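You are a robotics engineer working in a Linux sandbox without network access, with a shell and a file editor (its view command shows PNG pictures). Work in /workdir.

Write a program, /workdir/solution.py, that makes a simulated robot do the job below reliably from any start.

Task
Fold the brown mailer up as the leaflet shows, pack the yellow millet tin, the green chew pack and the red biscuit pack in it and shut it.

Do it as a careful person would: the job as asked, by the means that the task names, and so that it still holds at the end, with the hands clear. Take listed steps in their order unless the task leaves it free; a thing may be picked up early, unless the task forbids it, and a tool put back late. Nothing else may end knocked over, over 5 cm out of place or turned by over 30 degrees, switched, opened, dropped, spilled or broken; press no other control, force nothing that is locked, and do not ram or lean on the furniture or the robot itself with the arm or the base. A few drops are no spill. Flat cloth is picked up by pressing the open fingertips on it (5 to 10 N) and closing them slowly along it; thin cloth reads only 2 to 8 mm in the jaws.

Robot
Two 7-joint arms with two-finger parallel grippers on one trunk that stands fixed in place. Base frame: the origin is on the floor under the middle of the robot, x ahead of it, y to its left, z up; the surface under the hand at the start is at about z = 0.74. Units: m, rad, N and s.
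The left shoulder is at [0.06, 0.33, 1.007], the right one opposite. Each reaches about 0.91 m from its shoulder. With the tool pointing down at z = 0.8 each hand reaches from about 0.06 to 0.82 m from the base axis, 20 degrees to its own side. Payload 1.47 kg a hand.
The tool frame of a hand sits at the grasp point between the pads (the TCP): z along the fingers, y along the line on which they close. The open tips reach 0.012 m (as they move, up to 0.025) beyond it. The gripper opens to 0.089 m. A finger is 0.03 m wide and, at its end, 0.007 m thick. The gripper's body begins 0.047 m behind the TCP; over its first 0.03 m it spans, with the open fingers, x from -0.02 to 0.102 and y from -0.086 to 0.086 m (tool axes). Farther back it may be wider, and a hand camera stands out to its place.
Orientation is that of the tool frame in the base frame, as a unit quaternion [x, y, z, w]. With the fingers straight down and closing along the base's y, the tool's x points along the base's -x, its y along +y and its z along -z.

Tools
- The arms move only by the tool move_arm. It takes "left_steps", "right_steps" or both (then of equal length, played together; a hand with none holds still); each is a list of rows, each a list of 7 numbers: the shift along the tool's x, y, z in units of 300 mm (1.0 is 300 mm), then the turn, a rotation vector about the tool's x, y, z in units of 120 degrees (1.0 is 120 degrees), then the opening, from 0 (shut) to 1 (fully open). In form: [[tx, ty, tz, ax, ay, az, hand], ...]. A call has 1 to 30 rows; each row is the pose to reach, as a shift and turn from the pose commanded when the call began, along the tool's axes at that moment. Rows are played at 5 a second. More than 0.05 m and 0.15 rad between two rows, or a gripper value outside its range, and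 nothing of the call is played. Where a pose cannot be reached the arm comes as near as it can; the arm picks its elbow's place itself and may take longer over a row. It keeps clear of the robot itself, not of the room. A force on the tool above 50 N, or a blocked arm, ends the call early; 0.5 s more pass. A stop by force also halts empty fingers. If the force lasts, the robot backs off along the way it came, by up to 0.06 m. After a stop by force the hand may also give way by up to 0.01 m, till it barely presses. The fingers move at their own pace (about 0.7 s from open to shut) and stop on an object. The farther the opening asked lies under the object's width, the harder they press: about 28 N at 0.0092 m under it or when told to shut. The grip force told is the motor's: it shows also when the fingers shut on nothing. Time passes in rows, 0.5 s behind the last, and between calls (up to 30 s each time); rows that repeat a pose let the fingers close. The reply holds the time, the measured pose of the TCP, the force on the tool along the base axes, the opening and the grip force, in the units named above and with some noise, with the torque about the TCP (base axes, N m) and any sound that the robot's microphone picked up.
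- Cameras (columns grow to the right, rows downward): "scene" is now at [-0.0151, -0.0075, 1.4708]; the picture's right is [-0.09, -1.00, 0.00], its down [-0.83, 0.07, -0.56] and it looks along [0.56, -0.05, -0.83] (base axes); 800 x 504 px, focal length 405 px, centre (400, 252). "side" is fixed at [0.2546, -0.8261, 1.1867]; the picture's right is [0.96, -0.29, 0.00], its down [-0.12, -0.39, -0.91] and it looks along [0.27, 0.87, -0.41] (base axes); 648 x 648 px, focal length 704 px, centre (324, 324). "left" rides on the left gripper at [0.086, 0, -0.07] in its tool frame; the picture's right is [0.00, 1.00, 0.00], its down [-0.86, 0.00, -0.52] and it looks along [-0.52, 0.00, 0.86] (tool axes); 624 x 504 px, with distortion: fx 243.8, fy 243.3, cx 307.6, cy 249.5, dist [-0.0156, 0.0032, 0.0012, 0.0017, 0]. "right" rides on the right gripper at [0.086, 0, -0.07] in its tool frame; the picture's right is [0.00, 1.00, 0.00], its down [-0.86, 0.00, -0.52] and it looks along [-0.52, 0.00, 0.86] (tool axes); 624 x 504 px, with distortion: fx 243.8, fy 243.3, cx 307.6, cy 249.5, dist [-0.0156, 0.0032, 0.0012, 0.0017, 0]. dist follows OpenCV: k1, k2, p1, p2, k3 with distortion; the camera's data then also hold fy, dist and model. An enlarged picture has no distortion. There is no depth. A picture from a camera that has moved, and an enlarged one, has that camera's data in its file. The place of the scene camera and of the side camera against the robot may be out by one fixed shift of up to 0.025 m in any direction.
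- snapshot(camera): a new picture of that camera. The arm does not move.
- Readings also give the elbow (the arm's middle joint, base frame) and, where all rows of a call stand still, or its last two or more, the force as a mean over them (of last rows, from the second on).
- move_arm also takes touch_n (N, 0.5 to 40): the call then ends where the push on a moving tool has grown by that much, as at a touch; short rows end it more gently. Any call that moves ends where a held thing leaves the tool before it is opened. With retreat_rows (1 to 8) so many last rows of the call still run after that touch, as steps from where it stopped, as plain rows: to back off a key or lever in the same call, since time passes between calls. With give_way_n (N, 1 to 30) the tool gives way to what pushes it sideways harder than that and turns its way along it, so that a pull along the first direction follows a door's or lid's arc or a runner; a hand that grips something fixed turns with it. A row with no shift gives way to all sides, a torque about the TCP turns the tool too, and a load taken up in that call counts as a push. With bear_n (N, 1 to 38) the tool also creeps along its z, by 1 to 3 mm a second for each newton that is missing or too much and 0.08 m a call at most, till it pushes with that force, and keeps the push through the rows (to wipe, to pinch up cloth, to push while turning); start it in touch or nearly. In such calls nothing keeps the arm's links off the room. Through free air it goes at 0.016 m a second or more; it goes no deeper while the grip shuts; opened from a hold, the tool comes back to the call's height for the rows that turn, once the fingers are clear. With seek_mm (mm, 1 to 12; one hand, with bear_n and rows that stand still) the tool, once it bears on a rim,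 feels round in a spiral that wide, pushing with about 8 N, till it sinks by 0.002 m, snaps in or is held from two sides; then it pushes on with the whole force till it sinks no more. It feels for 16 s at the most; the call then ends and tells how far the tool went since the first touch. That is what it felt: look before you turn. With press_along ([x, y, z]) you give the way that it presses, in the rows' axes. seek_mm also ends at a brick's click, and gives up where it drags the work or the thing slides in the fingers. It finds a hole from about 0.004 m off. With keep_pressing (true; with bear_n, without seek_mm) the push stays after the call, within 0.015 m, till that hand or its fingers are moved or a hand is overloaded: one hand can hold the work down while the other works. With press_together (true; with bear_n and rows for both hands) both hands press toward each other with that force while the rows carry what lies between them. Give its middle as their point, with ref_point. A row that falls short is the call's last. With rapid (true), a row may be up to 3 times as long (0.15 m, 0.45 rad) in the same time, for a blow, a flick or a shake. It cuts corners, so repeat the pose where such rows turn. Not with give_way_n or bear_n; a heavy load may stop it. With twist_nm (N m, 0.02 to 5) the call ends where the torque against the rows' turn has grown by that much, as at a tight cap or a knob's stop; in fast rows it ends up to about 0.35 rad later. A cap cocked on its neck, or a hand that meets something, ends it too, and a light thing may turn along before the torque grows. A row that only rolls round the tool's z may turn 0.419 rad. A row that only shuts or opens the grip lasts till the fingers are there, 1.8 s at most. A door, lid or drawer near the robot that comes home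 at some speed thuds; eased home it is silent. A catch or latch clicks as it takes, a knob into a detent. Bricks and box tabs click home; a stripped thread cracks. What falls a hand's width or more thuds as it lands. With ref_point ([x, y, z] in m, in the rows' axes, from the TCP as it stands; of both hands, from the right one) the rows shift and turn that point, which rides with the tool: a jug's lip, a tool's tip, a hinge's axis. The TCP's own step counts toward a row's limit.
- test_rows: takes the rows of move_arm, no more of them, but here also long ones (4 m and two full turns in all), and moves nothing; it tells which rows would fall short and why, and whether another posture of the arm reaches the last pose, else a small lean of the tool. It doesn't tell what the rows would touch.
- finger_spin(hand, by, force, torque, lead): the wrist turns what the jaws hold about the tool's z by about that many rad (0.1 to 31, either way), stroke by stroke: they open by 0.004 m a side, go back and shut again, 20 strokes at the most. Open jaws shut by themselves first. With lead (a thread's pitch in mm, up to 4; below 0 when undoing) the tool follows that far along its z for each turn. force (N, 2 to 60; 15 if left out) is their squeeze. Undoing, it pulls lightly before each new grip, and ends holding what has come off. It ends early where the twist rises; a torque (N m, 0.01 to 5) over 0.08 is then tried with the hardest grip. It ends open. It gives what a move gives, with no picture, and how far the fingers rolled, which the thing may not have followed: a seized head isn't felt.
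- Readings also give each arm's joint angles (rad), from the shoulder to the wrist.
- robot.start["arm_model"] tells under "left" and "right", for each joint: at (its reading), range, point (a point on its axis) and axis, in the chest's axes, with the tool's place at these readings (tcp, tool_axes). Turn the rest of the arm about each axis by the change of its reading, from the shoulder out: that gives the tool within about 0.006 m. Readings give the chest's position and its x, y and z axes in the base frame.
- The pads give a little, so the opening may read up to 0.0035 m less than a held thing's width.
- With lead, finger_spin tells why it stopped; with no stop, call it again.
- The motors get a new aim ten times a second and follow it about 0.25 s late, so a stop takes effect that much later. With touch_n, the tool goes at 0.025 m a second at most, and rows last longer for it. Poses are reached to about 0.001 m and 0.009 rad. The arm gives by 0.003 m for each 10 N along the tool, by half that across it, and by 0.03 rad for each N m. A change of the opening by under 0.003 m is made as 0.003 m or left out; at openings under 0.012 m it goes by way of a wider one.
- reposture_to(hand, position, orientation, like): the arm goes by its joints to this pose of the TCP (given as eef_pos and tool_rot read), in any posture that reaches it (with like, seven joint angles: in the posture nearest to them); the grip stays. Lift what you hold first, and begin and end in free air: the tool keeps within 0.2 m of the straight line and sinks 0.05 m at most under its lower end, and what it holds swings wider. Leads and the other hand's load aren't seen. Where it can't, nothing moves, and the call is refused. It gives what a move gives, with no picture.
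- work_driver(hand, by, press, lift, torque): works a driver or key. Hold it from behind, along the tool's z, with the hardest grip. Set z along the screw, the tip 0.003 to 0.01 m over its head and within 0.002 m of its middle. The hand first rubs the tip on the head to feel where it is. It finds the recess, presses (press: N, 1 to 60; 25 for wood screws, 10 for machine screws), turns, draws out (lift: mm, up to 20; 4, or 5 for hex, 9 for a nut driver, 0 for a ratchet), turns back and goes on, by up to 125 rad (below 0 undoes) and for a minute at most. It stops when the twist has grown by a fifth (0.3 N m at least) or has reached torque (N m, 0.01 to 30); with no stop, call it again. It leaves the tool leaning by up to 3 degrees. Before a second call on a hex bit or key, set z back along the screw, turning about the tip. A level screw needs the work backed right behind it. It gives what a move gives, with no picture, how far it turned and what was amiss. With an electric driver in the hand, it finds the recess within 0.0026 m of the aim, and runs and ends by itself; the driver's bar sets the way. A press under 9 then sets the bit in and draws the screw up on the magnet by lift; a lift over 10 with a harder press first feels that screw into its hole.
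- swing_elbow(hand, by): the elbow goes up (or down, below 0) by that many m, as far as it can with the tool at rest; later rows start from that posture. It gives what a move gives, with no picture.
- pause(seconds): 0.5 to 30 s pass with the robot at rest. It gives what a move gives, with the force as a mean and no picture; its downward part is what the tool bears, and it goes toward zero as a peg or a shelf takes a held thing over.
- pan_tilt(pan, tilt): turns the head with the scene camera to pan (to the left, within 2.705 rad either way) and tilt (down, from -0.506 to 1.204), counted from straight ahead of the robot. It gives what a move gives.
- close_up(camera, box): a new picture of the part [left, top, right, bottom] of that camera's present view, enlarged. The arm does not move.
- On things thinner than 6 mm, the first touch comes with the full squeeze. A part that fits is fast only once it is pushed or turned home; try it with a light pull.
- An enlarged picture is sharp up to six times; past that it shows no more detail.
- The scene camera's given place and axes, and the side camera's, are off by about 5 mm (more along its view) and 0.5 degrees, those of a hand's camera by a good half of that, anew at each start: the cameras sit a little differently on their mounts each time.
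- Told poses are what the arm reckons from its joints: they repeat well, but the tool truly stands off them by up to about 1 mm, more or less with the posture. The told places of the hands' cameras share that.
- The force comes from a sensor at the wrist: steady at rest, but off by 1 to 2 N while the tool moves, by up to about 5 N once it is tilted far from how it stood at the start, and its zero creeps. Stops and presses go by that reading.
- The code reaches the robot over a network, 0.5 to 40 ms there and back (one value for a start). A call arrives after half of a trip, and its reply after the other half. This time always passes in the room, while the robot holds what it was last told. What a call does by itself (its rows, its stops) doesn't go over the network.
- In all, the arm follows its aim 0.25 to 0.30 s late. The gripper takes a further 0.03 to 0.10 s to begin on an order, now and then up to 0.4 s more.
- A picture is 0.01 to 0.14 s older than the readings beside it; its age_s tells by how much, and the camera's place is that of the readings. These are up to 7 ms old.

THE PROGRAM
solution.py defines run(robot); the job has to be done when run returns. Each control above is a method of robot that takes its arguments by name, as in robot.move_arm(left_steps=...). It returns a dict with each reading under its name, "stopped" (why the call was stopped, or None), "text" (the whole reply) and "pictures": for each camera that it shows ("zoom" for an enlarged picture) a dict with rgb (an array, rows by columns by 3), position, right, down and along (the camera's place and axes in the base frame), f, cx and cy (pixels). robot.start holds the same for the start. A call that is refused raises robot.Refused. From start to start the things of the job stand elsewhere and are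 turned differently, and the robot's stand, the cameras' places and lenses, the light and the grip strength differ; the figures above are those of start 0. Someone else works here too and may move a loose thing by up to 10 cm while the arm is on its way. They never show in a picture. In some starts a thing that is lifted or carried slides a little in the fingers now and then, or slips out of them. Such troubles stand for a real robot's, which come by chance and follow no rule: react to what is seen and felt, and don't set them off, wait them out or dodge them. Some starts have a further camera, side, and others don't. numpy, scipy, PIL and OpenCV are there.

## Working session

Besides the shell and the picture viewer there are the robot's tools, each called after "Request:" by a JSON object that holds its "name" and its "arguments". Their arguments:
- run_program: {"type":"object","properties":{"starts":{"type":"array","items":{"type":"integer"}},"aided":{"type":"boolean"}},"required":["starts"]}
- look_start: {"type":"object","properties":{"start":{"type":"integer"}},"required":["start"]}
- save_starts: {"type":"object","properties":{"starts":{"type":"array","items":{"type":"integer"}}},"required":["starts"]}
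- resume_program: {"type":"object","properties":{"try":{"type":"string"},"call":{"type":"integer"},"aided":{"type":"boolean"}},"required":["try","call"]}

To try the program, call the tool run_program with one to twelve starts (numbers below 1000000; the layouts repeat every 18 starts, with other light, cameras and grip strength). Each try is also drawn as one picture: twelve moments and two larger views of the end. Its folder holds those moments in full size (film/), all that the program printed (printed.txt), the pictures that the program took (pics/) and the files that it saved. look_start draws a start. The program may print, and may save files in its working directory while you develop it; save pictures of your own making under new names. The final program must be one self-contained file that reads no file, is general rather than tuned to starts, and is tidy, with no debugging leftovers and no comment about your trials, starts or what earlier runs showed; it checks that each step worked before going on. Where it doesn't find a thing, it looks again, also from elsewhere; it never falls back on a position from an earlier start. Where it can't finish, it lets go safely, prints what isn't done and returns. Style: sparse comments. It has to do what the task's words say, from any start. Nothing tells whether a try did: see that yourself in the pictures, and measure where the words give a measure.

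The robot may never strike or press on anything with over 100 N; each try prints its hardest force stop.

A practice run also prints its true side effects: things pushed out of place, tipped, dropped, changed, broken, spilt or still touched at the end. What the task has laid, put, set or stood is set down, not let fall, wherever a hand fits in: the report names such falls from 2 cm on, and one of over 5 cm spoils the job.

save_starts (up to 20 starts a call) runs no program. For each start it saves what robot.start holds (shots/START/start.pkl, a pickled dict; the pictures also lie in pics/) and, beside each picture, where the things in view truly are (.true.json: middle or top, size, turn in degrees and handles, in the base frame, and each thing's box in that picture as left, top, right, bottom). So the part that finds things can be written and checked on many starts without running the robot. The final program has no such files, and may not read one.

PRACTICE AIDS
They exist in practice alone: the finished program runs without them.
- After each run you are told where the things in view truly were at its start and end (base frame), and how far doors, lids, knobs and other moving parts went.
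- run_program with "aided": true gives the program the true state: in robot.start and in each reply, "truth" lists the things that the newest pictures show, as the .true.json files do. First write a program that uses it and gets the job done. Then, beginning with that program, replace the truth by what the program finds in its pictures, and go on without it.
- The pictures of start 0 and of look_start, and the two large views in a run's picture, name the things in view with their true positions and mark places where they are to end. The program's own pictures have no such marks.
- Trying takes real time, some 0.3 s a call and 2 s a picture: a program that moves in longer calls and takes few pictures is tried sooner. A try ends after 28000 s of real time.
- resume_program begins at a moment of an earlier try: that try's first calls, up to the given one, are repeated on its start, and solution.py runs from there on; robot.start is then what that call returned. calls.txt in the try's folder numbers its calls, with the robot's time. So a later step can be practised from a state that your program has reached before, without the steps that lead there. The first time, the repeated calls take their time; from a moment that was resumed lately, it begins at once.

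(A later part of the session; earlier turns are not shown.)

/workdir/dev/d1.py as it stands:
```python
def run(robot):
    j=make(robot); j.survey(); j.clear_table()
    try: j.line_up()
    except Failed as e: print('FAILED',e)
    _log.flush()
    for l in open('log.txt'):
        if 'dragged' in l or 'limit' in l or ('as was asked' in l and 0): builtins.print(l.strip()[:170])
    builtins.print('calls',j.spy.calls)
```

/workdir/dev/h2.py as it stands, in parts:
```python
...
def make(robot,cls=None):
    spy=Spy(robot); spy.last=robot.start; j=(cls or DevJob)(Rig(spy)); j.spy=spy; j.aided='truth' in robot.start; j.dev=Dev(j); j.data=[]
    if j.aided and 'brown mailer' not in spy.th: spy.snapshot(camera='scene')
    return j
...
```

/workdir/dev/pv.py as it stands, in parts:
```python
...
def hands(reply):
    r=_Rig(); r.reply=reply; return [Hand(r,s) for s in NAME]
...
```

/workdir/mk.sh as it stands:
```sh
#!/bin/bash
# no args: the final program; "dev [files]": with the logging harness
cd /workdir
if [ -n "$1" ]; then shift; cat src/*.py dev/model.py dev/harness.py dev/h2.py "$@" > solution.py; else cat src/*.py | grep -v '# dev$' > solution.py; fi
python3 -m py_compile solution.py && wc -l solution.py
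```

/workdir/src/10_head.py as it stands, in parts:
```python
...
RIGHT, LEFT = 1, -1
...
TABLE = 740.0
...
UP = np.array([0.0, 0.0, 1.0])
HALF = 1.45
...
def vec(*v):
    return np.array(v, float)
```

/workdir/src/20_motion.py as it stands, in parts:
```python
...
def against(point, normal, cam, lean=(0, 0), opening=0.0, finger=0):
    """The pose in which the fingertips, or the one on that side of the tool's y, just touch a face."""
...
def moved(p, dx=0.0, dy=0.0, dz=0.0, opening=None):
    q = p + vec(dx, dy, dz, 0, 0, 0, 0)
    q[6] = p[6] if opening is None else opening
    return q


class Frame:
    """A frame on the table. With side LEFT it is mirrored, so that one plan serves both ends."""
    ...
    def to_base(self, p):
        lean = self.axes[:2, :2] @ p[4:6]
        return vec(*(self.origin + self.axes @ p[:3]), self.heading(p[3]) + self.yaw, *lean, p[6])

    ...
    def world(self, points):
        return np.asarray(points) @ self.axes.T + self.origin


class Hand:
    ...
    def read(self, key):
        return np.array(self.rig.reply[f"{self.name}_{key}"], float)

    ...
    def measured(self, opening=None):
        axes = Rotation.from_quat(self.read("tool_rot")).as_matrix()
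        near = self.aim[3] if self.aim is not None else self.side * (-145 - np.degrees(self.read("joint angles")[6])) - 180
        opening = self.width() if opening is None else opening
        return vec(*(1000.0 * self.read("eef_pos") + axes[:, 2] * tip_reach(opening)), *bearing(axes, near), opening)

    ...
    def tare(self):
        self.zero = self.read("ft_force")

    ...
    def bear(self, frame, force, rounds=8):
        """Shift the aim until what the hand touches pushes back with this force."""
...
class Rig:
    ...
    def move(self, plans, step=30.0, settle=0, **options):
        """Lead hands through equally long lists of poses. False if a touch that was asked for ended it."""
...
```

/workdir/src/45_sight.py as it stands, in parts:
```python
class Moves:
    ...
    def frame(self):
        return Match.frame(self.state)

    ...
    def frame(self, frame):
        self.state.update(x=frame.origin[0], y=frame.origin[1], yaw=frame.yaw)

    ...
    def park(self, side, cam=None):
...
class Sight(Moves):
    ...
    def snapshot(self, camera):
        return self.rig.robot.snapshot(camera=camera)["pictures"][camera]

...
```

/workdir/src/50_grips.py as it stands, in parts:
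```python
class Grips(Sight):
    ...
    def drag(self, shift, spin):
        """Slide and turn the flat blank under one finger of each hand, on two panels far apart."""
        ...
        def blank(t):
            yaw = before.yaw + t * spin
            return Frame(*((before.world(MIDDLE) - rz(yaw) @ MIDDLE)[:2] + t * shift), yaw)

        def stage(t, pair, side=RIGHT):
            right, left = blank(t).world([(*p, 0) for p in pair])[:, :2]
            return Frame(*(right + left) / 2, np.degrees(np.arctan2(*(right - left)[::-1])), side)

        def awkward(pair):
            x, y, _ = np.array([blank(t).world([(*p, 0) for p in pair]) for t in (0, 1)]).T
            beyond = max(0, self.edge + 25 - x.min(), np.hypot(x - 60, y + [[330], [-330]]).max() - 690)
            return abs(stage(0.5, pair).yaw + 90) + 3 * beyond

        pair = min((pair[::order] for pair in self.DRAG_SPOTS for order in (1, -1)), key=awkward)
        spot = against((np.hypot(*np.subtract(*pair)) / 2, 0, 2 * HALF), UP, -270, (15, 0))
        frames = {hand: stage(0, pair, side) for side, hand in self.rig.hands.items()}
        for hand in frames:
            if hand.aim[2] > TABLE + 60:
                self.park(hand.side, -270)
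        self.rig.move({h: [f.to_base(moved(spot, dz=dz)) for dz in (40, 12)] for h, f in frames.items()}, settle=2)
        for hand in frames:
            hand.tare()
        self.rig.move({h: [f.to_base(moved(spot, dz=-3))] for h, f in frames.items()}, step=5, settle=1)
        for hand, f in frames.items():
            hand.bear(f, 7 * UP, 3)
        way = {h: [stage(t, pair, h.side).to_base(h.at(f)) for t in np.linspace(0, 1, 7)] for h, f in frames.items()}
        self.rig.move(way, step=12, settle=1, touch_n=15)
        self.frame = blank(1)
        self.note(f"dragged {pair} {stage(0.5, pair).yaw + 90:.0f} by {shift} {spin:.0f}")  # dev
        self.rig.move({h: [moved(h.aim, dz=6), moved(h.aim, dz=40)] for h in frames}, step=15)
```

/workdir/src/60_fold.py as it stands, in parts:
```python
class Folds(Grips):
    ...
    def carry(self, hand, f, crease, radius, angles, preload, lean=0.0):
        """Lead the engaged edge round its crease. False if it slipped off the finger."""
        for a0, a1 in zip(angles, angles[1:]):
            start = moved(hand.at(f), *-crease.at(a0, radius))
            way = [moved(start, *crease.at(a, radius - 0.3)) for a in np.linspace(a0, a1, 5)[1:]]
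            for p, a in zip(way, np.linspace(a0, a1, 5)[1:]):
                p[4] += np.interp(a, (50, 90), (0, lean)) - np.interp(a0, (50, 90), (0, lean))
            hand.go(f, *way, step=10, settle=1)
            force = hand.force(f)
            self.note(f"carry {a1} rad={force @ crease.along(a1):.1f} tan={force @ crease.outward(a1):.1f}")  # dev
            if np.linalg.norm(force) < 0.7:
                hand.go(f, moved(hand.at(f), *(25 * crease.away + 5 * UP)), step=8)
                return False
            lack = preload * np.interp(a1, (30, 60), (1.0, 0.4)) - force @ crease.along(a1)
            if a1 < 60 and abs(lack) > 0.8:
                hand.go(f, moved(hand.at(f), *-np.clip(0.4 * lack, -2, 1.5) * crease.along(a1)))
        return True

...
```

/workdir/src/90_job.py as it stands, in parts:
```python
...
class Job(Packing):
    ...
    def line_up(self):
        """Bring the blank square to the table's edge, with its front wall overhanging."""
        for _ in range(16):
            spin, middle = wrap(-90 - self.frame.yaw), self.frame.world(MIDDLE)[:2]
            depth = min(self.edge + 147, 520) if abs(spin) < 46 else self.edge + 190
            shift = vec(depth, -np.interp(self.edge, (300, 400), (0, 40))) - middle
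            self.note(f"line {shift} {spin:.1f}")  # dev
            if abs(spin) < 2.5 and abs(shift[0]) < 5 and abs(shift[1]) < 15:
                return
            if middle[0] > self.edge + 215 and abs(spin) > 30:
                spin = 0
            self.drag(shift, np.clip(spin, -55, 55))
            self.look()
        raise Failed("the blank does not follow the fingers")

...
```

```bash
cd /workdir; python3 - <<'E'
p='src/50_grips.py'; s=open(p).read()
a=s.index("        spot = against((np.hypot"); b=s.index("        way = {h:")
s=s[:a]+'''        at = vec(np.hypot(*np.subtract(*pair)) / 2, 0, 2 * HALF)
        frames, spots = {hand: stage(0, pair, side) for side, hand in self.rig.hands.items()}, {}
        for hand, f in frames.items():
            middle = stage(0.5, pair, hand.side)
            travel = (stage(1, pair, hand.side).world(at) - f.world(at)) @ middle.axes[:, :2]
            spots[hand] = against(at, UP, -270, 14 * travel / max(np.linalg.norm(travel), 1))
            if hand.aim[2] > TABLE + 60:
                self.park(hand.side, -270)
        self.rig.move({h: [f.to_base(moved(spots[h], dz=dz)) for dz in (40, 12)] for h, f in frames.items()}, settle=2)
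        for hand in frames:
            hand.tare()
        self.rig.move({h: [f.to_base(moved(spots[h], dz=-3))] for h, f in frames.items()}, step=5, settle=1)
        for hand, f in frames.items():
            hand.bear(f, 7 * UP, 3)
'''+s[b:]
open(p,'w').write(s)
E
sed -i "s/if 'dragged' in l or 'limit' in l or ('as was asked' in l and 0): builtins.print(l.strip()\[:170\])/if 'dragged' in l or 'limit' in l: builtins.print(last[2:42] if '>>' in last else '',l.strip()[:170])\n        last=l/" dev/d1.py; cat dev/d1.py; ./mk.sh dev dev/d1.py
```

```text
def run(robot):
    j=make(robot); j.survey(); j.clear_table()
    try: j.line_up()
    except Failed as e: print('FAILED',e)
    _log.flush()
    for l in open('log.txt'):
        if 'dragged' in l or 'limit' in l: builtins.print(last[2:42] if '>>' in last else '',l.strip()[:170])
        last=l
    builtins.print('calls',j.spy.calls)
1592 solution.py
```

Request:
{"name": "run_program", "arguments": {"starts": [9,3], "aided": true}}

```text
start 9: the program ran to its end; ended at 257 s after 184 calls; force stops 0; side effects: none; picture: runs/053_start9/film.png
truly, at the start (base frame, m): brown mailer middle [0.621, -0.06, 0.741], turned 107.0 degrees; yellow millet tin middle [0.528, 0.264, 0.748], turned -130.0 degrees; brown mailer inside top [0.617, -0.062, 0.743], turned 107.0 degrees; green chew pack middle [0.514, -0.427, 0.748], turned -33.0 degrees; red biscuit pack middle [0.63, -0.379, 0.748], turned 61.0 degrees; brown mailer left lid wing middle [0.485, -0.22, 0.741], turned to 0.0 degrees (shut 90.0, open 0.0); brown mailer left back ear middle [0.573, -0.201, 0.741], turned to 0.0 degrees (shut 90.0, open 0.0); brown mailer lid middle [0.452, -0.113, 0.741], turned to -0.0 degrees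 (shut 90.0, open 0.0); brown mailer left inner wall middle [0.682, -0.255, 0.741], turned to 0.0 degrees (shut 90.0, open 0.0); brown mailer left wall top middle [0.671, -0.221, 0.741], turned to 0.0 degrees (shut 90.0, open 0.0); brown mailer left outer wall middle [0.66, -0.186, 0.741], turned to -0.0 degrees (shut 90.0, open 0.0); brown mailer tuck flap middle [0.371, -0.138, 0.741], turned to -0.0 degrees (shut 90.0, open 0.0); brown mailer back wall middle [0.536, -0.087, 0.741], turned to -0.0 degrees (shut 90.0, open 0.0); brown mailer right lid wing middle [0.418, -0.007, 0.741], turned to 0.0 degrees (shut 90.0, open 0.0); brown mailer right back ear middle [0.501, 0.028, 0.741], turned to 0.0 degrees (shut 90.0, open 0.0); brown mailer left front ear middle [0.741, -0.149, 0.741], turned to -0.0 degrees (shut 90.0, open 0.0)
truly, at the end (base frame, m): brown mailer middle [0.407, 0.0, 0.742], turned -92.0 degrees; yellow millet tin middle [0.522, 0.36, 0.748], turned -132.0 degrees; brown mailer inside top [0.411, 0.0, 0.743], turned -92.0 degrees; green chew pack middle [0.514, -0.427, 0.748], turned -33.0 degrees; red biscuit pack middle [0.63, -0.379, 0.748], turned 61.0 degrees; brown mailer right outer wall middle [0.401, -0.131, 0.741], turned to -0.0 degrees (shut 90.0, open 0.0); brown mailer left outer wall middle [0.412, 0.132, 0.742], turned to 0.0 degrees (shut 90.0, open 0.0); brown mailer right wall top middle [0.4, -0.168, 0.742], turned to 0.4 degrees (shut 90.0, open 0.0); brown mailer left wall top middle [0.414, 0.168, 0.742], turned to 0.5 degrees (shut 90.0, open 0.0); brown mailer right inner wall middle [0.399, -0.203, 0.742], turned to -0.0 degrees (shut 90.0, open 0.0); brown mailer left inner wall middle [0.415, 0.204, 0.742],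 turned to -0.0 degrees (shut 90.0, open 0.0); brown mailer left front ear middle [0.324, 0.124, 0.742], turned to 0.1 degrees (shut 90.0, open 0.0); brown mailer right back ear middle [0.49, -0.123, 0.742], turned to 0.1 degrees (shut 90.0, open 0.0); brown mailer right front ear middle [0.314, -0.116, 0.742], turned to 0.1 degrees (shut 90.0, open 0.0); brown mailer left back ear middle [0.5, 0.117, 0.742], turned to 0.1 degrees (shut 90.0, open 0.0); brown mailer front wall middle [0.318, 0.004, 0.742], turned to 0.1 degrees (shut 90.0, open 0.0)
truly, parts that move: brown mailer left lid wing turns from 90 (shut) to 0 (open) degrees: 0 at the start, -0.2 to 0.1 on the way, 0.1 at the end; brown mailer left back ear turns from 90 (shut) to 0 (open) degrees: 0 at the start, 0 to 0.1 on the way, 0.1 at the end; brown mailer lid turns from 90 (shut) to 0 (open) degrees: -0 at the start, -0 to 0.1 on the way, 0 at the end; brown mailer left inner wall turns from 90 (shut) to 0 (open) degrees: 0 at the start, 0 to 0 on the way, -0 at the end; brown mailer left wall top turns from 90 (shut) to 0 (open) degrees: 0 at the start, 0 to 0.5 on the way, 0.5 at the end; brown mailer left outer wall turns from 90 (shut) to 0 (open) degrees: -0 at the start, -0 to -0 on the way, 0 at the end; brown mailer tuck flap turns from 90 (shut) to 0 (open) degrees: -0 at the start, -0 to 0.1 on the way, 0.1 at the end; brown mailer back wall turns from 90 (shut) to 0 (open) degrees: -0 at the start, -0.1 to 0.1 on the way, 0.1 at the end
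 #53 dragged ((-135, 0), (135, 0)) 18 by [-88.8  73.5] 0 d[-18.9 -15.8]/0.4  Fr[-2.4 -1.3  6.9] Fl[-2.4 -1.7  7. ]
>>#62 stopped in row 8 (right hand): the #62 dragged ((-113, 182), (120, -87)) -4 by [-17.8  13.3] 55 d[-48.7  13. ]/-39.1  Fr[-0.   0.4  1. ]
 #69 dragged ((-113, 182), (120, -87)) 13 by [-17.3   8.6] 55 d[-13.7   0.7]/-7.1  Fr[2.1 3.  7.8] Fl[-3.  -2.   8.2]
>>#80 stopped in row 8 (right hand): the #80 dragged ((0, 262), (0, -92)) 20 by [-7.1  0.1] 55 d[-37.7  20.1]/-44.4  Fr[-0.4  0.4  1.1] Fl[-0.5 -0.2  0.9]
>>#89 stopped in row 9 (right hand): the #89 dragged ((113, 182), (-120, -87)) -10 by [-8.8  0.1] 55 d[-31.6  17.5]/-34.6  Fr[0.8 1.1 1.5] Fl[ 0.2 -0.5  1.1]
>>#97 stopped in row 19 (right hand): th #97 dragged ((113, 182), (-120, -87)) 10 by [-10.7  -1.1] 55 d[-17.7  15. ]/-11.5  Fr[-0.2  0.2  1.3]
 #106 dragged ((135, 0), (-135, 0)) -11 by [-57.9  -6. ] 23 d[-4.  22.6]/-9.1  Fr[-2.7 -0.5  6.5] Fl[-0.7  2.8  6.1]
 #116 dragged ((135, 0), (-135, 0)) -4 by [-20.5   2.9] 9 d[-0.5 12.3]/-4.9  Fr[-2.  -0.4  6.2] Fl[-0.7  2.3  4.5]
 #126 dragged ((135, 0), (-135, 0)) -2 by [-10.1   3.6] 5 d[-0.1 11. ]/-4.7  Fr[ 0.2 -1.4  6.7] Fl[-0.3  1.5  2.9]
 #135 dragged ((135, 0), (-135, 0)) -2 by [-9.4  3.5] 4 d[ 0.1 10.5]/-4.3  Fr[ 2.2 -1.3  7.5] Fl[0.8 1.5 2.6]
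 #144 dragged ((135, 0), (-135, 0)) -2 by [-9.1  3.9] 4 d[0.  9.8]/-4.1  Fr[ 1.5 -2.5  8.5] Fl[-0.3  2.   3.3]
 #153 dragged ((135, 0), (-135, 0)) -2 by [-8.9  3.4] 4 d[-0.7  8. ]/-3.4  Fr[ 2.2 -0.7  7. ] Fl[-0.4  2.2  4.3]
 #162 dragged ((135, 0), (-135, 0)) -2 by [-6.4  2.7] 3 d[-1.   7.6]/-3.2  Fr[ 1.9 -3.3  8.3]
 #171 dragged ((135, 0), (-135, 0)) -2 by [-6.9  2.4] 3 d[-0.7  7.6]/-3.2  Fr[ 0.3 -1.3  6.9] Fl[0.1 0.5 0.9]
 #182 dragged ((135, 0), (-135, 0)) -2 by [-6.4  2.7] 3 d[-0.4  6.1]/-2.4  Fr[ 0.4 -2.3  9.3] Fl[-0.7  4.   6.7]
calls 184

start 3: the program ran to its end; ended at 144 s after 110 calls; force stops 0; side effects: none; picture: runs/053_start3/film.png
truly, at the start (base frame, m): brown mailer middle [0.443, 0.041, 0.741], turned -84.0 degrees; yellow millet tin middle [0.595, 0.308, 0.748], turned -132.0 degrees; brown mailer inside top [0.447, 0.041, 0.743], turned -84.0 degrees; green chew pack middle [0.476, -0.309, 0.748], turned 0.0 degrees; red biscuit pack middle [0.684, -0.163, 0.748], turned -49.0 degrees; brown mailer left outer wall middle [0.429, 0.171, 0.741], turned to -0.0 degrees (shut 90.0, open 0.0); brown mailer left wall top middle [0.425, 0.207, 0.741], turned to 0.0 degrees (shut 90.0, open 0.0); brown mailer left back ear middle [0.517, 0.17, 0.741], turned to 0.0 degrees (shut 90.0, open 0.0); brown mailer left inner wall middle [0.421, 0.243, 0.741], turned to 0.0 degrees (shut 90.0, open 0.0); brown mailer left front ear middle [0.342, 0.15, 0.741], turned to -0.0 degrees (shut 90.0, open 0.0); brown mailer right inner wall middle [0.465, -0.162, 0.741], turned to 0.0 degrees (shut 90.0, open 0.0); brown mailer back wall middle [0.532, 0.05, 0.741], turned to -0.0 degrees (shut 90.0, open 0.0); brown mailer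 right wall top middle [0.461, -0.126, 0.741], turned to 0.0 degrees (shut 90.0, open 0.0); brown mailer front wall middle [0.354, 0.031, 0.741], turned to -0.0 degrees (shut 90.0, open 0.0); brown mailer left lid wing middle [0.607, 0.171, 0.741], turned to 0.0 degrees (shut 90.0, open 0.0); brown mailer right outer wall middle [0.457, -0.09, 0.741], turned to -0.0 degrees (shut 90.0, open 0.0)
truly, at the end (base frame, m): brown mailer middle [0.452, -0.012, 0.742], turned -89.0 degrees; yellow millet tin middle [0.586, 0.4, 0.748], turned -131.0 degrees; brown mailer inside top [0.456, -0.012, 0.743], turned -89.0 degrees; green chew pack middle [0.469, -0.341, 0.748], turned 0.0 degrees; red biscuit pack middle [0.669, -0.34, 0.748], turned -49.0 degrees; brown mailer left outer wall middle [0.451, 0.12, 0.741], turned to -0.0 degrees (shut 90.0, open 0.0); brown mailer right outer wall middle [0.454, -0.143, 0.741], turned to -0.0 degrees (shut 90.0, open 0.0); brown mailer right wall top middle [0.454, -0.18, 0.742], turned to 0.3 degrees (shut 90.0, open 0.0); brown mailer left wall top middle [0.45, 0.156, 0.742], turned to 0.3 degrees (shut 90.0, open 0.0); brown mailer right inner wall middle [0.455, -0.215, 0.742], turned to -0.0 degrees (shut 90.0, open 0.0); brown mailer left inner wall middle [0.45, 0.192, 0.742], turned to -0.0 degrees (shut 90.0, open 0.0); brown mailer right front ear middle [0.365, -0.133, 0.742], turned to 0.0 degrees (shut 90.0, open 0.0); brown mailer left back ear middle [0.539, 0.109, 0.742], turned to 0.0 degrees (shut 90.0, open 0.0); brown mailer left front ear middle [0.363, 0.107, 0.742], turned to 0.0 degrees (shut 90.0, open 0.0); brown mailer right back ear middle [0.542, -0.131, 0.742], turned to 0.0 degrees (shut 90.0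, open 0.0); brown mailer back wall middle [0.542, -0.011, 0.741], turned to -0.0 degrees (shut 90.0, open 0.0)
truly, parts that move: brown mailer left outer wall turns from 90 (shut) to 0 (open) degrees: -0 at the start, -0 to -0 on the way, -0 at the end; brown mailer left wall top turns from 90 (shut) to 0 (open) degrees: 0 at the start, 0 to 0.3 on the way, 0.3 at the end; brown mailer left back ear turns from 90 (shut) to 0 (open) degrees: 0 at the start, 0 to 0 on the way, 0 at the end; brown mailer left inner wall turns from 90 (shut) to 0 (open) degrees: 0 at the start, 0 to 0 on the way, -0 at the end; brown mailer left front ear turns from 90 (shut) to 0 (open) degrees: -0 at the start, -0 to -0 on the way, 0 at the end; brown mailer right inner wall turns from 90 (shut) to 0 (open) degrees: 0 at the start, 0 to 0 on the way, -0 at the end; brown mailer back wall turns from 90 (shut) to 0 (open) degrees: -0 at the start, -0 to -0 on the way, -0 at the end; brown mailer right wall top turns from 90 (shut) to 0 (open) degrees: 0 at the start, 0 to 0.3 on the way, 0.3 at the end
>>#91 stopped in row 6 (left hand): the  #91 dragged ((135, 0), (-135, 0)) 3 by [  9.4 -65.1] -6 d[-31.5  -2.8]/3.4  Fr[ 0.9 -0.8  2.6] Fl[ 1.3 -0.2  2. ]
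>>#99 stopped in row 5 (left hand): the  #99 dragged ((135, 0), (-135, 0)) 2 by [  3.6 -34.4] -4 d[-21.3  -0.6]/2.1  Fr[ 1.5 -0.5  5.9] Fl[-0.  -0.1  2.1]
>>#108 stopped in row 8 (left hand): the #108 dragged ((135, 0), (-135, 0)) 1 by [  1.8 -22.8] -2 d[-7.7  1.2]/0.6  Fr[ 0.6 -0.3  1.8] Fl[ 1.5 -0.4  2. ]
calls 110
```

```bash
cd /workdir && cat > dev/d2.py <<'E'
def run(robot):
    j=make(robot); j.spy.snapshot(camera='scene'); rig=j.rig; H=rig.hands; out=builtins.print
    def press(pair,force,lean=(15,0)):
        t=j.spy.frame(); r,l=t.world([(*p,0) for p in pair])[:,:2]
        F={h:Frame(*(r+l)/2,np.degrees(np.arctan2(*(r-l)[::-1])),s) for s,h in H.items()}
        spot=against((np.linalg.norm(r-l)/2,0,2.9),UP,-270,lean)
        for h in F:
            if h.aim[2]>TABLE+60: j.park(h.side,-270)
        rig.move({h:[f.to_base(moved(spot,dz=dz)) for dz in (40,12)] for h,f in F.items()},settle=2)
        for h in F: h.tare()
        rig.move({h:[f.to_base(moved(spot,dz=-0.4*force))] for h,f in F.items()},step=5,settle=1)
        for h,f in F.items(): h.bear(f,force*UP,3)
        return t
    def lift(): rig.move({h:[moved(h.aim,dz=6),moved(h.aim,dz=30)] for h in H.values()},step=15)
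    def say(tag,t0):
        t=j.spy.frame(); B=Frame(0,0,0)
        out(tag,'moved',(t.origin-t0.origin)[:2],f"{t.yaw-t0.yaw:.1f}",*[f"{h.name[0]}{h.force(B)} dz{(h.measured()-h.aim)[2]:.1f}" for h in H.values()],(rig.reply['stopped'] or '')[:28])
    P=((135,0),(-135,0))
    t0=press(P,7)
    for i in range(6):
        rig.move({h:[moved(h.aim,dy=-6)] for h in H.values()},settle=1); say('step',t0)
    lift()
    sgn=1
    for pair,force,step,touch in ((P,7,2,15),(P,7,2,15),(P,7,5,30),(P,7,5,30),(P,3,5,15),(P,3,5,15),(((85,0),(-85,0)),7,5,15),(((85,0),(-85,0)),7,5,15),(P,14,5,15),(P,14,5,15)):
        t0=press(pair,force,(15,0) if pair is P else (22,0)); a=H[RIGHT].aim
        rig.move({h:[moved(h.aim,dy=sgn*50)] for h in H.values()},step=step,settle=1,touch_n=touch)
        say(f'x{pair[0][0]} N{force} step{step} touch{touch} went {(H[RIGHT].aim-a)[1]:.0f}',t0); sgn=-sgn; lift()
E
./mk.sh dev dev/d2.py; sed -n '76,84p' runs/053_start3/calls.txt
```

```text
1610 solution.py
76 102.1 s move_arm
77 103.8 s move_arm
78 105.7 s move_arm
79 105.8 s close_up
80 105.9 s close_up
81 106.1 s close_up
82 108.6 s move_arm
83 110.3 s reposture_to
84 111.3 s move_arm
```

Request:
{"name": "resume_program", "arguments": {"try": "053_start3", "call": 79, "aided": true}}

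```text
start 3: the program ran to its end; ended at 217 s after 83 calls; force stops 0; side effects: none; picture: runs/054_start3/film.png
truly, at the start (base frame, m): brown mailer middle [0.443, 0.041, 0.741], turned -84.0 degrees; yellow millet tin middle [0.595, 0.308, 0.748], turned -132.0 degrees; brown mailer inside top [0.447, 0.041, 0.743], turned -84.0 degrees; green chew pack middle [0.476, -0.309, 0.748], turned 0.0 degrees; red biscuit pack middle [0.684, -0.163, 0.748], turned -49.0 degrees; brown mailer left outer wall middle [0.429, 0.171, 0.741], turned to -0.0 degrees (shut 90.0, open 0.0); brown mailer left wall top middle [0.425, 0.207, 0.741], turned to 0.0 degrees (shut 90.0, open 0.0); brown mailer left back ear middle [0.517, 0.17, 0.741], turned to 0.0 degrees (shut 90.0, open 0.0); brown mailer left inner wall middle [0.421, 0.243, 0.741], turned to 0.0 degrees (shut 90.0, open 0.0); brown mailer left front ear middle [0.342, 0.15, 0.741], turned to -0.0 degrees (shut 90.0, open 0.0); brown mailer right inner wall middle [0.465, -0.162, 0.741], turned to 0.0 degrees (shut 90.0, open 0.0); brown mailer back wall middle [0.532, 0.05, 0.741], turned to -0.0 degrees (shut 90.0, open 0.0); brown mailer right wall top middle [0.461, -0.126, 0.741], turned to 0.0 degrees (shut 90.0, open 0.0); brown mailer front wall middle [0.354, 0.031, 0.741], turned to -0.0 degrees (shut 90.0, open 0.0); brown mailer left lid wing middle [0.607, 0.171, 0.741], turned to 0.0 degrees (shut 90.0, open 0.0); brown mailer right outer wall middle [0.457, -0.09, 0.741], turned to -0.0 degrees (shut 90.0, open 0.0)
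truly, at the end (base frame, m): brown mailer middle [0.454, 0.034, 0.742], turned -83.0 degrees; yellow millet tin middle [0.586, 0.4, 0.748], turned -131.0 degrees; brown mailer inside top [0.458, 0.034, 0.743], turned -83.0 degrees; green chew pack middle [0.469, -0.341, 0.748], turned 0.0 degrees; red biscuit pack middle [0.669, -0.34, 0.748], turned -49.0 degrees; brown mailer right outer wall middle [0.469, -0.097, 0.741], turned to -0.0 degrees (shut 90.0, open 0.0); brown mailer left outer wall middle [0.439, 0.164, 0.742], turned to -0.0 degrees (shut 90.0, open 0.0); brown mailer right wall top middle [0.473, -0.133, 0.742], turned to 0.6 degrees (shut 90.0, open 0.0); brown mailer left wall top middle [0.435, 0.2, 0.742], turned to 0.6 degrees (shut 90.0, open 0.0); brown mailer left inner wall middle [0.431, 0.236, 0.742], turned to -0.0 degrees (shut 90.0, open 0.0); brown mailer right inner wall middle [0.477, -0.169, 0.742], turned to -0.0 degrees (shut 90.0, open 0.0); brown mailer left front ear middle [0.353, 0.143, 0.742], turned to 0.0 degrees (shut 90.0, open 0.0); brown mailer right front ear middle [0.38, -0.096, 0.742], turned to 0.0 degrees (shut 90.0, open 0.0); brown mailer right back ear middle [0.555, -0.076, 0.742], turned to 0.0 degrees (shut 90.0, open 0.0); brown mailer left back ear middle [0.528, 0.163, 0.742], turned to 0.1 degrees (shut 90.0, open 0.0); brown mailer front wall middle [0.365, 0.023, 0.742], turned to 0.1 degrees (shut 90.0, open 0.0)
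truly, parts that move: brown mailer left outer wall turns from 90 (shut) to 0 (open) degrees: -0 at the start, -0 to -0 on the way, -0 at the end; brown mailer left wall top turns from 90 (shut) to 0 (open) degrees: 0 at the start, 0 to 0.6 on the way, 0.6 at the end; brown mailer left back ear turns from 90 (shut) to 0 (open) degrees: 0 at the start, 0 to 0.1 on the way, 0.1 at the end; brown mailer left inner wall turns from 90 (shut) to 0 (open) degrees: 0 at the start, 0 to 0 on the way, -0 at the end; brown mailer left front ear turns from 90 (shut) to 0 (open) degrees: -0 at the start, -0 to -0 on the way, 0 at the end; brown mailer right inner wall turns from 90 (shut) to 0 (open) degrees: 0 at the start, 0 to 0 on the way, -0 at the end; brown mailer back wall turns from 90 (shut) to 0 (open) degrees: -0 at the start, -0 to -0 on the way, 0 at the end; brown mailer right wall top turns from 90 (shut) to 0 (open) degrees: 0 at the start, 0 to 0.7 on the way, 0.6 at the end
step moved [ 0.7 -3.7] -0.3 r[0.2 2.4 5.1] dz3.2 l[0.2 2.9 6.8] dz2.7 
step moved [ 1.  -8.6] -0.1 r[0.3 2.2 5.5] dz2.9 l[0.4 3.8 7.6] dz2.6 
step moved [  1.  -13.6] -0.1 r[0.2 2.3 6. ] dz2.7 l[-0.9  3.9  8.3] dz2.7 
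step moved [  1.  -18.9] -0.1 r[0.2 3.1 6.3] dz2.9 l[-1.6  3.1  8. ] dz2.6 
step moved [  1.2 -24.4] -0.3 r[0.  3.  6.4] dz3.0 l[-0.6  3.5  7.8] dz2.5 
step moved [  1.2 -29.4] -0.3 r[0.  2.5 6.2] dz2.9 l[0.  3.7 7.3] dz2.7 
x135 N7 step2 touch15 went 33 moved [ 1.5 28.7] -0.3 r[-0.1  1.2  2.8] dz0.0 l[-0.5  1.3  2.5] dz0.0 stopped in row 19 (right han
x135 N7 step2 touch15 went -28 moved [  0.7 -25.7] 0.0 r[ 0.2 -0.9  1.4] dz0.0 l[-0.1 -0.8  4.4] dz0.0 stopped in row 17 (left hand
x135 N7 step5 touch30 went 50 moved [ 2. 40.] 0.0 r[ 0.1 -3.5  7.4] dz2.2 l[ 0.2 -2.5  6.9] dz0.7 
x135 N7 step5 touch30 went -50 moved [  1.  -38.9] 0.5 r[0.5 2.8 7.2] dz3.0 l[-0.4  3.7  9. ] dz0.6 
x135 N3 step5 touch15 went 50 moved [ 0.8 36.4] -0.4 r[ 0.  -0.9  3.4] dz0.4 l[ 0.6 -2.4  3.8] dz-0.8 
x135 N3 step5 touch15 went -19 moved [  1.5 -15.4] 0.4 r[-0.1 -1.1  3.2] dz0.0 l[ 0.  -0.3  3.2] dz0.0 stopped in row 6 (left hand)
x85 N7 step5 touch15 went 9 moved [1.2 7.8] 0.1 r[-0.4  0.6  1.1] dz0.0 l[-0.3 -0.2  0.5] dz0.0 stopped in row 4 (right hand
x85 N7 step5 touch15 went -6 moved [ 0.8 -6.8] -0.1 r[ 0.  -0.6  0.8] dz0.0 l[-0.9 -0.4  2.6] dz0.0 stopped in row 4 (right hand
x135 N14 step5 touch15 went 5 moved [0.7 3.8] 0.2 r[-1.1  0.6  2.5] dz0.0 l[-1.1  0.2  2.3] dz0.0 stopped in row 3 (right hand
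x135 N14 step5 touch15 went -4 moved [ 1.3 -7. ] -0.2 r[-0.8  0.6  2.1] dz0.0 l[-0.4  0.9  2.3] dz0.0 stopped in row 4 (left hand)
```

```bash
cd /workdir; python3 - <<'E'
p='src/50_grips.py'; s=open(p).read()
a=s.index("        at = vec(np.hypot"); b=s.index("        way = {h:")
s=s[:a]+'''        spot = against((np.hypot(*np.subtract(*pair)) / 2, 0, 2 * HALF), UP, -270, (15, 0))
        frames = {hand: stage(0, pair, side) for side, hand in self.rig.hands.items()}
        for hand in frames:
            if hand.aim[2] > TABLE + 60:
                self.park(hand.side, -270)
        self.rig.move({h: [f.to_base(moved(spot, dz=dz)) for dz in (40, 12)] for h, f in frames.items()}, settle=2)
        for hand in frames:
            hand.tare()
        self.rig.move({h: [f.to_base(moved(spot, dz=-2.5))] for h, f in frames.items()}, step=5, settle=1)
        for hand, f in frames.items():
            hand.bear(f, 5.5 * UP, 3)
'''+s[b:]
s=s.replace("self.rig.move(way, step=12, settle=1, touch_n=15)\n        self.frame = blank(1)","self.rig.move(way, step=12, settle=1, touch_n=35)\n        self.frame = blank(0.8)")
open(p,'w').write(s)
p='src/90_job.py'; s=open(p).read()
s=s.replace("self.drag(shift, np.clip(spin, -55, 55))","self.drag(1.15 * shift, np.clip(1.4 * spin, -55, 55))").replace("if abs(spin) < 2.5 and","if abs(spin) < 3 and")
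open(p,'w').write(s)
p='src/60_fold.py'; s=open(p).read()
s=s.replace("            if np.linalg.norm(force) < 0.7:\n","            if a1 < 70 and np.linalg.norm(force) < 0.7:\n")
open(p,'w').write(s)
E
./mk.sh dev dev/d1.py
```

```text
1589 solution.py
```

Request:
{"name": "run_program", "arguments": {"starts": [9,14,5], "aided": true}}

```text
start 9: the program ran to its end; ended at 161 s after 98 calls; force stops 0; side effects: none; picture: runs/055_start9/film.png
truly, at the start (base frame, m): brown mailer middle [0.621, -0.06, 0.741], turned 107.0 degrees; yellow millet tin middle [0.528, 0.264, 0.748], turned -130.0 degrees; brown mailer inside top [0.617, -0.062, 0.743], turned 107.0 degrees; green chew pack middle [0.514, -0.427, 0.748], turned -33.0 degrees; red biscuit pack middle [0.63, -0.379, 0.748], turned 61.0 degrees; brown mailer left lid wing middle [0.485, -0.22, 0.741], turned to 0.0 degrees (shut 90.0, open 0.0); brown mailer left back ear middle [0.573, -0.201, 0.741], turned to 0.0 degrees (shut 90.0, open 0.0); brown mailer lid middle [0.452, -0.113, 0.741], turned to -0.0 degrees (shut 90.0, open 0.0); brown mailer left inner wall middle [0.682, -0.255, 0.741], turned to 0.0 degrees (shut 90.0, open 0.0); brown mailer left wall top middle [0.671, -0.221, 0.741], turned to 0.0 degrees (shut 90.0, open 0.0); brown mailer left outer wall middle [0.66, -0.186, 0.741], turned to -0.0 degrees (shut 90.0, open 0.0); brown mailer tuck flap middle [0.371, -0.138, 0.741], turned to -0.0 degrees (shut 90.0, open 0.0); brown mailer back wall middle [0.536, -0.087, 0.741], turned to -0.0 degrees (shut 90.0, open 0.0); brown mailer right lid wing middle [0.418, -0.007, 0.741], turned to 0.0 degrees (shut 90.0, open 0.0); brown mailer right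 back ear middle [0.501, 0.028, 0.741], turned to 0.0 degrees (shut 90.0, open 0.0); brown mailer left front ear middle [0.741, -0.149, 0.741], turned to -0.0 degrees (shut 90.0, open 0.0)
truly, at the end (base frame, m): brown mailer middle [0.406, -0.001, 0.742], turned -91.0 degrees; yellow millet tin middle [0.522, 0.36, 0.748], turned -130.0 degrees; brown mailer inside top [0.41, -0.001, 0.743], turned -91.0 degrees; green chew pack middle [0.514, -0.427, 0.748], turned -33.0 degrees; red biscuit pack middle [0.63, -0.379, 0.748], turned 61.0 degrees; brown mailer right outer wall middle [0.404, -0.132, 0.741], turned to -0.0 degrees (shut 90.0, open 0.0); brown mailer left outer wall middle [0.407, 0.131, 0.742], turned to -0.0 degrees (shut 90.0, open 0.0); brown mailer right wall top middle [0.404, -0.169, 0.742], turned to 0.4 degrees (shut 90.0, open 0.0); brown mailer left wall top middle [0.408, 0.167, 0.742], turned to 0.3 degrees (shut 90.0, open 0.0); brown mailer right inner wall middle [0.403, -0.204, 0.742], turned to -0.0 degrees (shut 90.0, open 0.0); brown mailer left inner wall middle [0.408, 0.203, 0.742], turned to -0.0 degrees (shut 90.0, open 0.0); brown mailer left front ear middle [0.319, 0.12, 0.742], turned to 0.0 degrees (shut 90.0, open 0.0); brown mailer right front ear middle [0.316, -0.12, 0.742], turned to 0.2 degrees (shut 90.0, open 0.0); brown mailer right back ear middle [0.493, -0.122, 0.742], turned to 0.1 degrees (shut 90.0, open 0.0); brown mailer left back ear middle [0.495, 0.118, 0.742], turned to 0.1 degrees (shut 90.0, open 0.0); brown mailer front wall middle [0.317, 0.0, 0.742], turned to 0.0 degrees (shut 90.0, open 0.0)
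truly, parts that move: brown mailer left lid wing turns from 90 (shut) to 0 (open) degrees: 0 at the start, -0.1 to 0.1 on the way, 0.1 at the end; brown mailer left back ear turns from 90 (shut) to 0 (open) degrees: 0 at the start, 0 to 0.1 on the way, 0.1 at the end; brown mailer lid turns from 90 (shut) to 0 (open) degrees: -0 at the start, -0 to -0 on the way, 0 at the end; brown mailer left inner wall turns from 90 (shut) to 0 (open) degrees: 0 at the start, 0 to 0 on the way, -0 at the end; brown mailer left wall top turns from 90 (shut) to 0 (open) degrees: 0 at the start, 0 to 0.3 on the way, 0.3 at the end; brown mailer left outer wall turns from 90 (shut) to 0 (open) degrees: -0 at the start, -0 to -0 on the way, -0 at the end; brown mailer tuck flap turns from 90 (shut) to 0 (open) degrees: -0 at the start, -0 to 0.2 on the way, 0.2 at the end; brown mailer back wall turns from 90 (shut) to 0 (open) degrees: -0 at the start, -0 to -0 on the way, -0 at the end
 #55 dragged ((-135, 0), (135, 0)) 18 by [-101.7   84.2] 0 d[-0.7 -6.4]/1.1  Fr[-2.9 -2.   6.1] Fl[-1.5 -1.1  6.4]
 #63 dragged ((-113, 182), (120, -87)) -3 by [-12.5   5.2] 55 d[-2.1 -8.1]/2.2  Fr[1.2 2.7 6. ] Fl[-2.2 -2.6  7.2]
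 #72 dragged ((0, 262), (0, -92)) 3 by [-7.3 -6.2] 55 d[-11.   -0.8]/-7.8  Fr[3.2 0.4 5.4] Fl[-2.6 -1.7  7.9]
 #79 dragged ((113, 182), (-120, -87)) -2 by [-4.2 -4.6] 55 d[-15.4   8.8]/0.2  Fr[ 2.3 -0.9  5.4] Fl[-3.5  0.9  7.9]
 #88 dragged ((135, 0), (-135, 0)) -10 by [-67.  -10.2] 47 d[-1.3 17.4]/-5.8  Fr[-1.4 -2.1  7.3] Fl[-1.8  3.9  7.3]
 #96 dragged ((135, 0), (-135, 0)) -0 by [-24.2   0.8] 2 d[0.5 4.4]/-0.7  Fr[1.2 2.  5.7] Fl[-0.8  2.4  4.5]
calls 98

start 14: the program ran to its end; ended at 157 s after 98 calls; force stops 0; side effects: none; picture: runs/055_start14/film.png
truly, at the start (base frame, m): brown mailer middle [0.541, 0.049, 0.741], turned -20.0 degrees; yellow millet tin middle [0.503, 0.408, 0.748], turned 16.0 degrees; brown mailer inside top [0.542, 0.053, 0.743], turned -20.0 degrees; green chew pack middle [0.591, -0.259, 0.748], turned 139.0 degrees; red biscuit pack middle [0.686, -0.194, 0.748], turned 99.0 degrees; brown mailer left back ear middle [0.458, 0.173, 0.741], turned to 0.0 degrees (shut 90.0, open 0.0); brown mailer left outer wall middle [0.417, 0.093, 0.741], turned to -0.0 degrees (shut 90.0, open 0.0); brown mailer left wall top middle [0.383, 0.106, 0.741], turned to 0.0 degrees (shut 90.0, open 0.0); brown mailer left inner wall middle [0.349, 0.118, 0.741], turned to 0.0 degrees (shut 90.0, open 0.0); brown mailer left lid wing middle [0.496, 0.254, 0.741], turned to 0.0 degrees (shut 90.0, open 0.0); brown mailer back wall middle [0.571, 0.134, 0.741], turned to -0.0 degrees (shut 90.0, open 0.0); brown mailer left front ear middle [0.398, 0.007, 0.741], turned to -0.0 degrees (shut 90.0, open 0.0); brown mailer lid middle [0.601, 0.216, 0.741], turned to -0.0 degrees (shut 90.0, open 0.0); brown mailer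 front wall middle [0.511, -0.035, 0.741], turned to 0.0 degrees (shut 90.0, open 0.0); brown mailer tuck flap middle [0.629, 0.296, 0.741], turned to -0.0 degrees (shut 90.0, open 0.0); brown mailer right back ear middle [0.684, 0.092, 0.741], turned to 0.0 degrees (shut 90.0, open 0.0)
truly, at the end (base frame, m): brown mailer middle [0.406, 0.002, 0.742], turned -89.0 degrees; yellow millet tin middle [0.503, 0.408, 0.748], turned 16.0 degrees; brown mailer inside top [0.41, 0.002, 0.743], turned -89.0 degrees; green chew pack middle [0.602, -0.342, 0.748], turned 139.0 degrees; red biscuit pack middle [0.479, -0.337, 0.748], turned 99.0 degrees; brown mailer left outer wall middle [0.404, 0.133, 0.741], turned to -0.0 degrees (shut 90.0, open 0.0); brown mailer right outer wall middle [0.408, -0.13, 0.741], turned to -0.0 degrees (shut 90.0, open 0.0); brown mailer right wall top middle [0.408, -0.166, 0.742], turned to 0.3 degrees (shut 90.0, open 0.0); brown mailer left wall top middle [0.404, 0.17, 0.742], turned to 0.4 degrees (shut 90.0, open 0.0); brown mailer right inner wall middle [0.409, -0.202, 0.742], turned to 0.0 degrees (shut 90.0, open 0.0); brown mailer left inner wall middle [0.403, 0.205, 0.742], turned to 0.0 degrees (shut 90.0, open 0.0); brown mailer right front ear middle [0.32, -0.119, 0.742], turned to 0.0 degrees (shut 90.0, open 0.0); brown mailer left front ear middle [0.316, 0.121, 0.742], turned to 0.1 degrees (shut 90.0, open 0.0); brown mailer left back ear middle [0.493, 0.123, 0.742], turned to 0.1 degrees (shut 90.0, open 0.0); brown mailer right back ear middle [0.496, -0.117, 0.742], turned to 0.1 degrees (shut 90.0, open 0.0); brown mailer front wall middle [0.317, 0.001, 0.742], turned to 0.0 degrees (shut 90.0, open 0.0)
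truly, parts that move: brown mailer left back ear turns from 90 (shut) to 0 (open) degrees: 0 at the start, 0 to 0.1 on the way, 0.1 at the end; brown mailer left outer wall turns from 90 (shut) to 0 (open) degrees: -0 at the start, -0 to -0 on the way, -0 at the end; brown mailer left wall top turns from 90 (shut) to 0 (open) degrees: 0 at the start, 0 to 0.4 on the way, 0.4 at the end; brown mailer left inner wall turns from 90 (shut) to 0 (open) degrees: 0 at the start, 0 to 0 on the way, 0 at the end; brown mailer left lid wing turns from 90 (shut) to 0 (open) degrees: 0 at the start, 0 to 0.1 on the way, 0 at the end; brown mailer back wall turns from 90 (shut) to 0 (open) degrees: -0 at the start, -0 to 0.2 on the way, 0 at the end; brown mailer left front ear turns from 90 (shut) to 0 (open) degrees: -0 at the start, -0 to 0.1 on the way, 0.1 at the end; brown mailer lid turns from 90 (shut) to 0 (open) degrees: -0 at the start, -0 to -0 on the way, -0 at the end
 #69 dragged ((0, -92), (0, 262)) -20 by [ -76.7 -103.4] 0 d[7.4 8.1]/0.6  Fr[0.3 0.7 4.3] Fl[1.5 3.1 6.9]
 #78 dragged ((120, -87), (-113, 182)) -6 by [-16.6  -9.9] -55 d[9.1 8.9]/-1.4  Fr[2.  1.3 9.9] Fl[-2.5 -0.8  6.2]
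 #87 dragged ((135, 0), (-135, 0)) 7 by [-65.9   7.9] -35 d[-0.4 13.7]/6.2  Fr[1.  3.6 7.5] Fl[ 1.1 -2.2  8. ]
 #96 dragged ((135, 0), (-135, 0)) 1 by [-21.1  -1.6] -4 d[-2.   2.3]/0.9  Fr[-0.1  2.6  4.8] Fl[-0.4  1.4  4.4]
calls 98

start 5: the program ran to its end; ended at 106 s after 65 calls; force stops 0; side effects: none; picture: runs/055_start5/film.png
truly, at the start (base frame, m): brown mailer middle [0.557, -0.012, 0.741], turned -50.0 degrees; yellow millet tin middle [0.484, 0.37, 0.748], turned 56.0 degrees; brown mailer inside top [0.56, -0.009, 0.743], turned -50.0 degrees; green chew pack middle [0.596, -0.335, 0.748], turned 160.0 degrees; red biscuit pack middle [0.744, -0.271, 0.748], turned 94.0 degrees; brown mailer left wall top middle [0.449, 0.116, 0.741], turned to -0.0 degrees (shut 90.0, open 0.0); brown mailer left outer wall middle [0.472, 0.089, 0.741], turned to -0.0 degrees (shut 90.0, open 0.0); brown mailer left inner wall middle [0.426, 0.144, 0.741], turned to 0.0 degrees (shut 90.0, open 0.0); brown mailer left front ear middle [0.412, 0.023, 0.741], turned to -0.0 degrees (shut 90.0, open 0.0); brown mailer left back ear middle [0.547, 0.137, 0.741], turned to 0.0 degrees (shut 90.0, open 0.0); brown mailer front wall middle [0.489, -0.07, 0.741], turned to 0.0 degrees (shut 90.0, open 0.0); brown mailer left lid wing middle [0.621, 0.188, 0.741], turned to 0.0 degrees (shut 90.0, open 0.0); brown mailer right front ear middle [0.567, -0.161, 0.741], turned to -0.0 degrees (shut 90.0, open 0.0); brown mailer back wall middle [0.626, 0.046, 0.741], turned to -0.0 degrees (shut 90.0, open 0.0); brown mailer lid middle [0.693, 0.102, 0.741], turned to -0.0 degrees (shut 90.0, open 0.0); brown mailer right outer wall middle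 [0.642, -0.112, 0.741], turned to -0.0 degrees (shut 90.0, open 0.0)
truly, at the end (base frame, m): brown mailer middle [0.479, -0.038, 0.742], turned -90.0 degrees; yellow millet tin middle [0.484, 0.37, 0.748], turned 56.0 degrees; brown mailer inside top [0.483, -0.038, 0.743], turned -90.0 degrees; green chew pack middle [0.596, -0.335, 0.748], turned 160.0 degrees; red biscuit pack middle [0.677, -0.419, 0.748], turned 94.0 degrees; brown mailer left outer wall middle [0.478, 0.094, 0.741], turned to -0.0 degrees (shut 90.0, open 0.0); brown mailer right outer wall middle [0.48, -0.169, 0.741], turned to -0.0 degrees (shut 90.0, open 0.0); brown mailer left wall top middle [0.478, 0.13, 0.742], turned to 0.3 degrees (shut 90.0, open 0.0); brown mailer right wall top middle [0.481, -0.206, 0.742], turned to 0.3 degrees (shut 90.0, open 0.0); brown mailer left inner wall middle [0.478, 0.166, 0.742], turned to -0.0 degrees (shut 90.0, open 0.0); brown mailer right inner wall middle [0.481, -0.241, 0.742], turned to -0.0 degrees (shut 90.0, open 0.0); brown mailer right front ear middle [0.392, -0.159, 0.742], turned to 0.0 degrees (shut 90.0, open 0.0); brown mailer left front ear middle [0.39, 0.082, 0.742], turned to 0.0 degrees (shut 90.0, open 0.0); brown mailer left back ear middle [0.567, 0.083, 0.742], turned to 0.0 degrees (shut 90.0, open 0.0); brown mailer right back ear middle [0.569, -0.157, 0.742], turned to 0.0 degrees (shut 90.0, open 0.0); brown mailer front wall middle [0.39, -0.039, 0.742], turned to 0.0 degrees (shut 90.0, open 0.0)
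truly, parts that move: brown mailer left wall top turns from 90 (shut) to 0 (open) degrees: -0 at the start, -0 to 0.3 on the way, 0.3 at the end; brown mailer left outer wall turns from 90 (shut) to 0 (open) degrees: -0 at the start, -0 to -0 on the way, -0 at the end; brown mailer left inner wall turns from 90 (shut) to 0 (open) degrees: 0 at the start, 0 to 0 on the way, -0 at the end; brown mailer left front ear turns from 90 (shut) to 0 (open) degrees: -0 at the start, -0 to -0 on the way, 0 at the end; brown mailer left back ear turns from 90 (shut) to 0 (open) degrees: 0 at the start, 0 to 0 on the way, 0 at the end; brown mailer front wall turns from 90 (shut) to 0 (open) degrees: 0 at the start, 0 to 0 on the way, 0 at the end; brown mailer left lid wing turns from 90 (shut) to 0 (open) degrees: 0 at the start, 0 to 0 on the way, 0 at the end; brown mailer right front ear turns from 90 (shut) to 0 (open) degrees: -0 at the start, -0 to -0 on the way, 0 at the end
 #51 dragged ((135, 0), (-135, 0)) 13 by [-80.2 -62.7] -55 d[ 4.8 34.9]/10.6  Fr[-0.3  2.8  6. ] Fl[-1.6 -2.5  7.5]
 #58 dragged ((135, 0), (-135, 0)) 2 by [-43.3  -4.2] -9 d[-0.6  8.3]/2.3  Fr[0.3 2.9 5. ] Fl[-0.6  1.3  4.5]
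 #63 dragged ((135, 0), (-135, 0)) 0 by [-9.8 -1.8] -2 d[-0.7  4.4]/0.6  Fr[1.  2.2 3.9] Fl[-0.3  1.2  3.5]
calls 65
```

```bash
cd /workdir; ./mk.sh dev
```

```text
1580 solution.py
```

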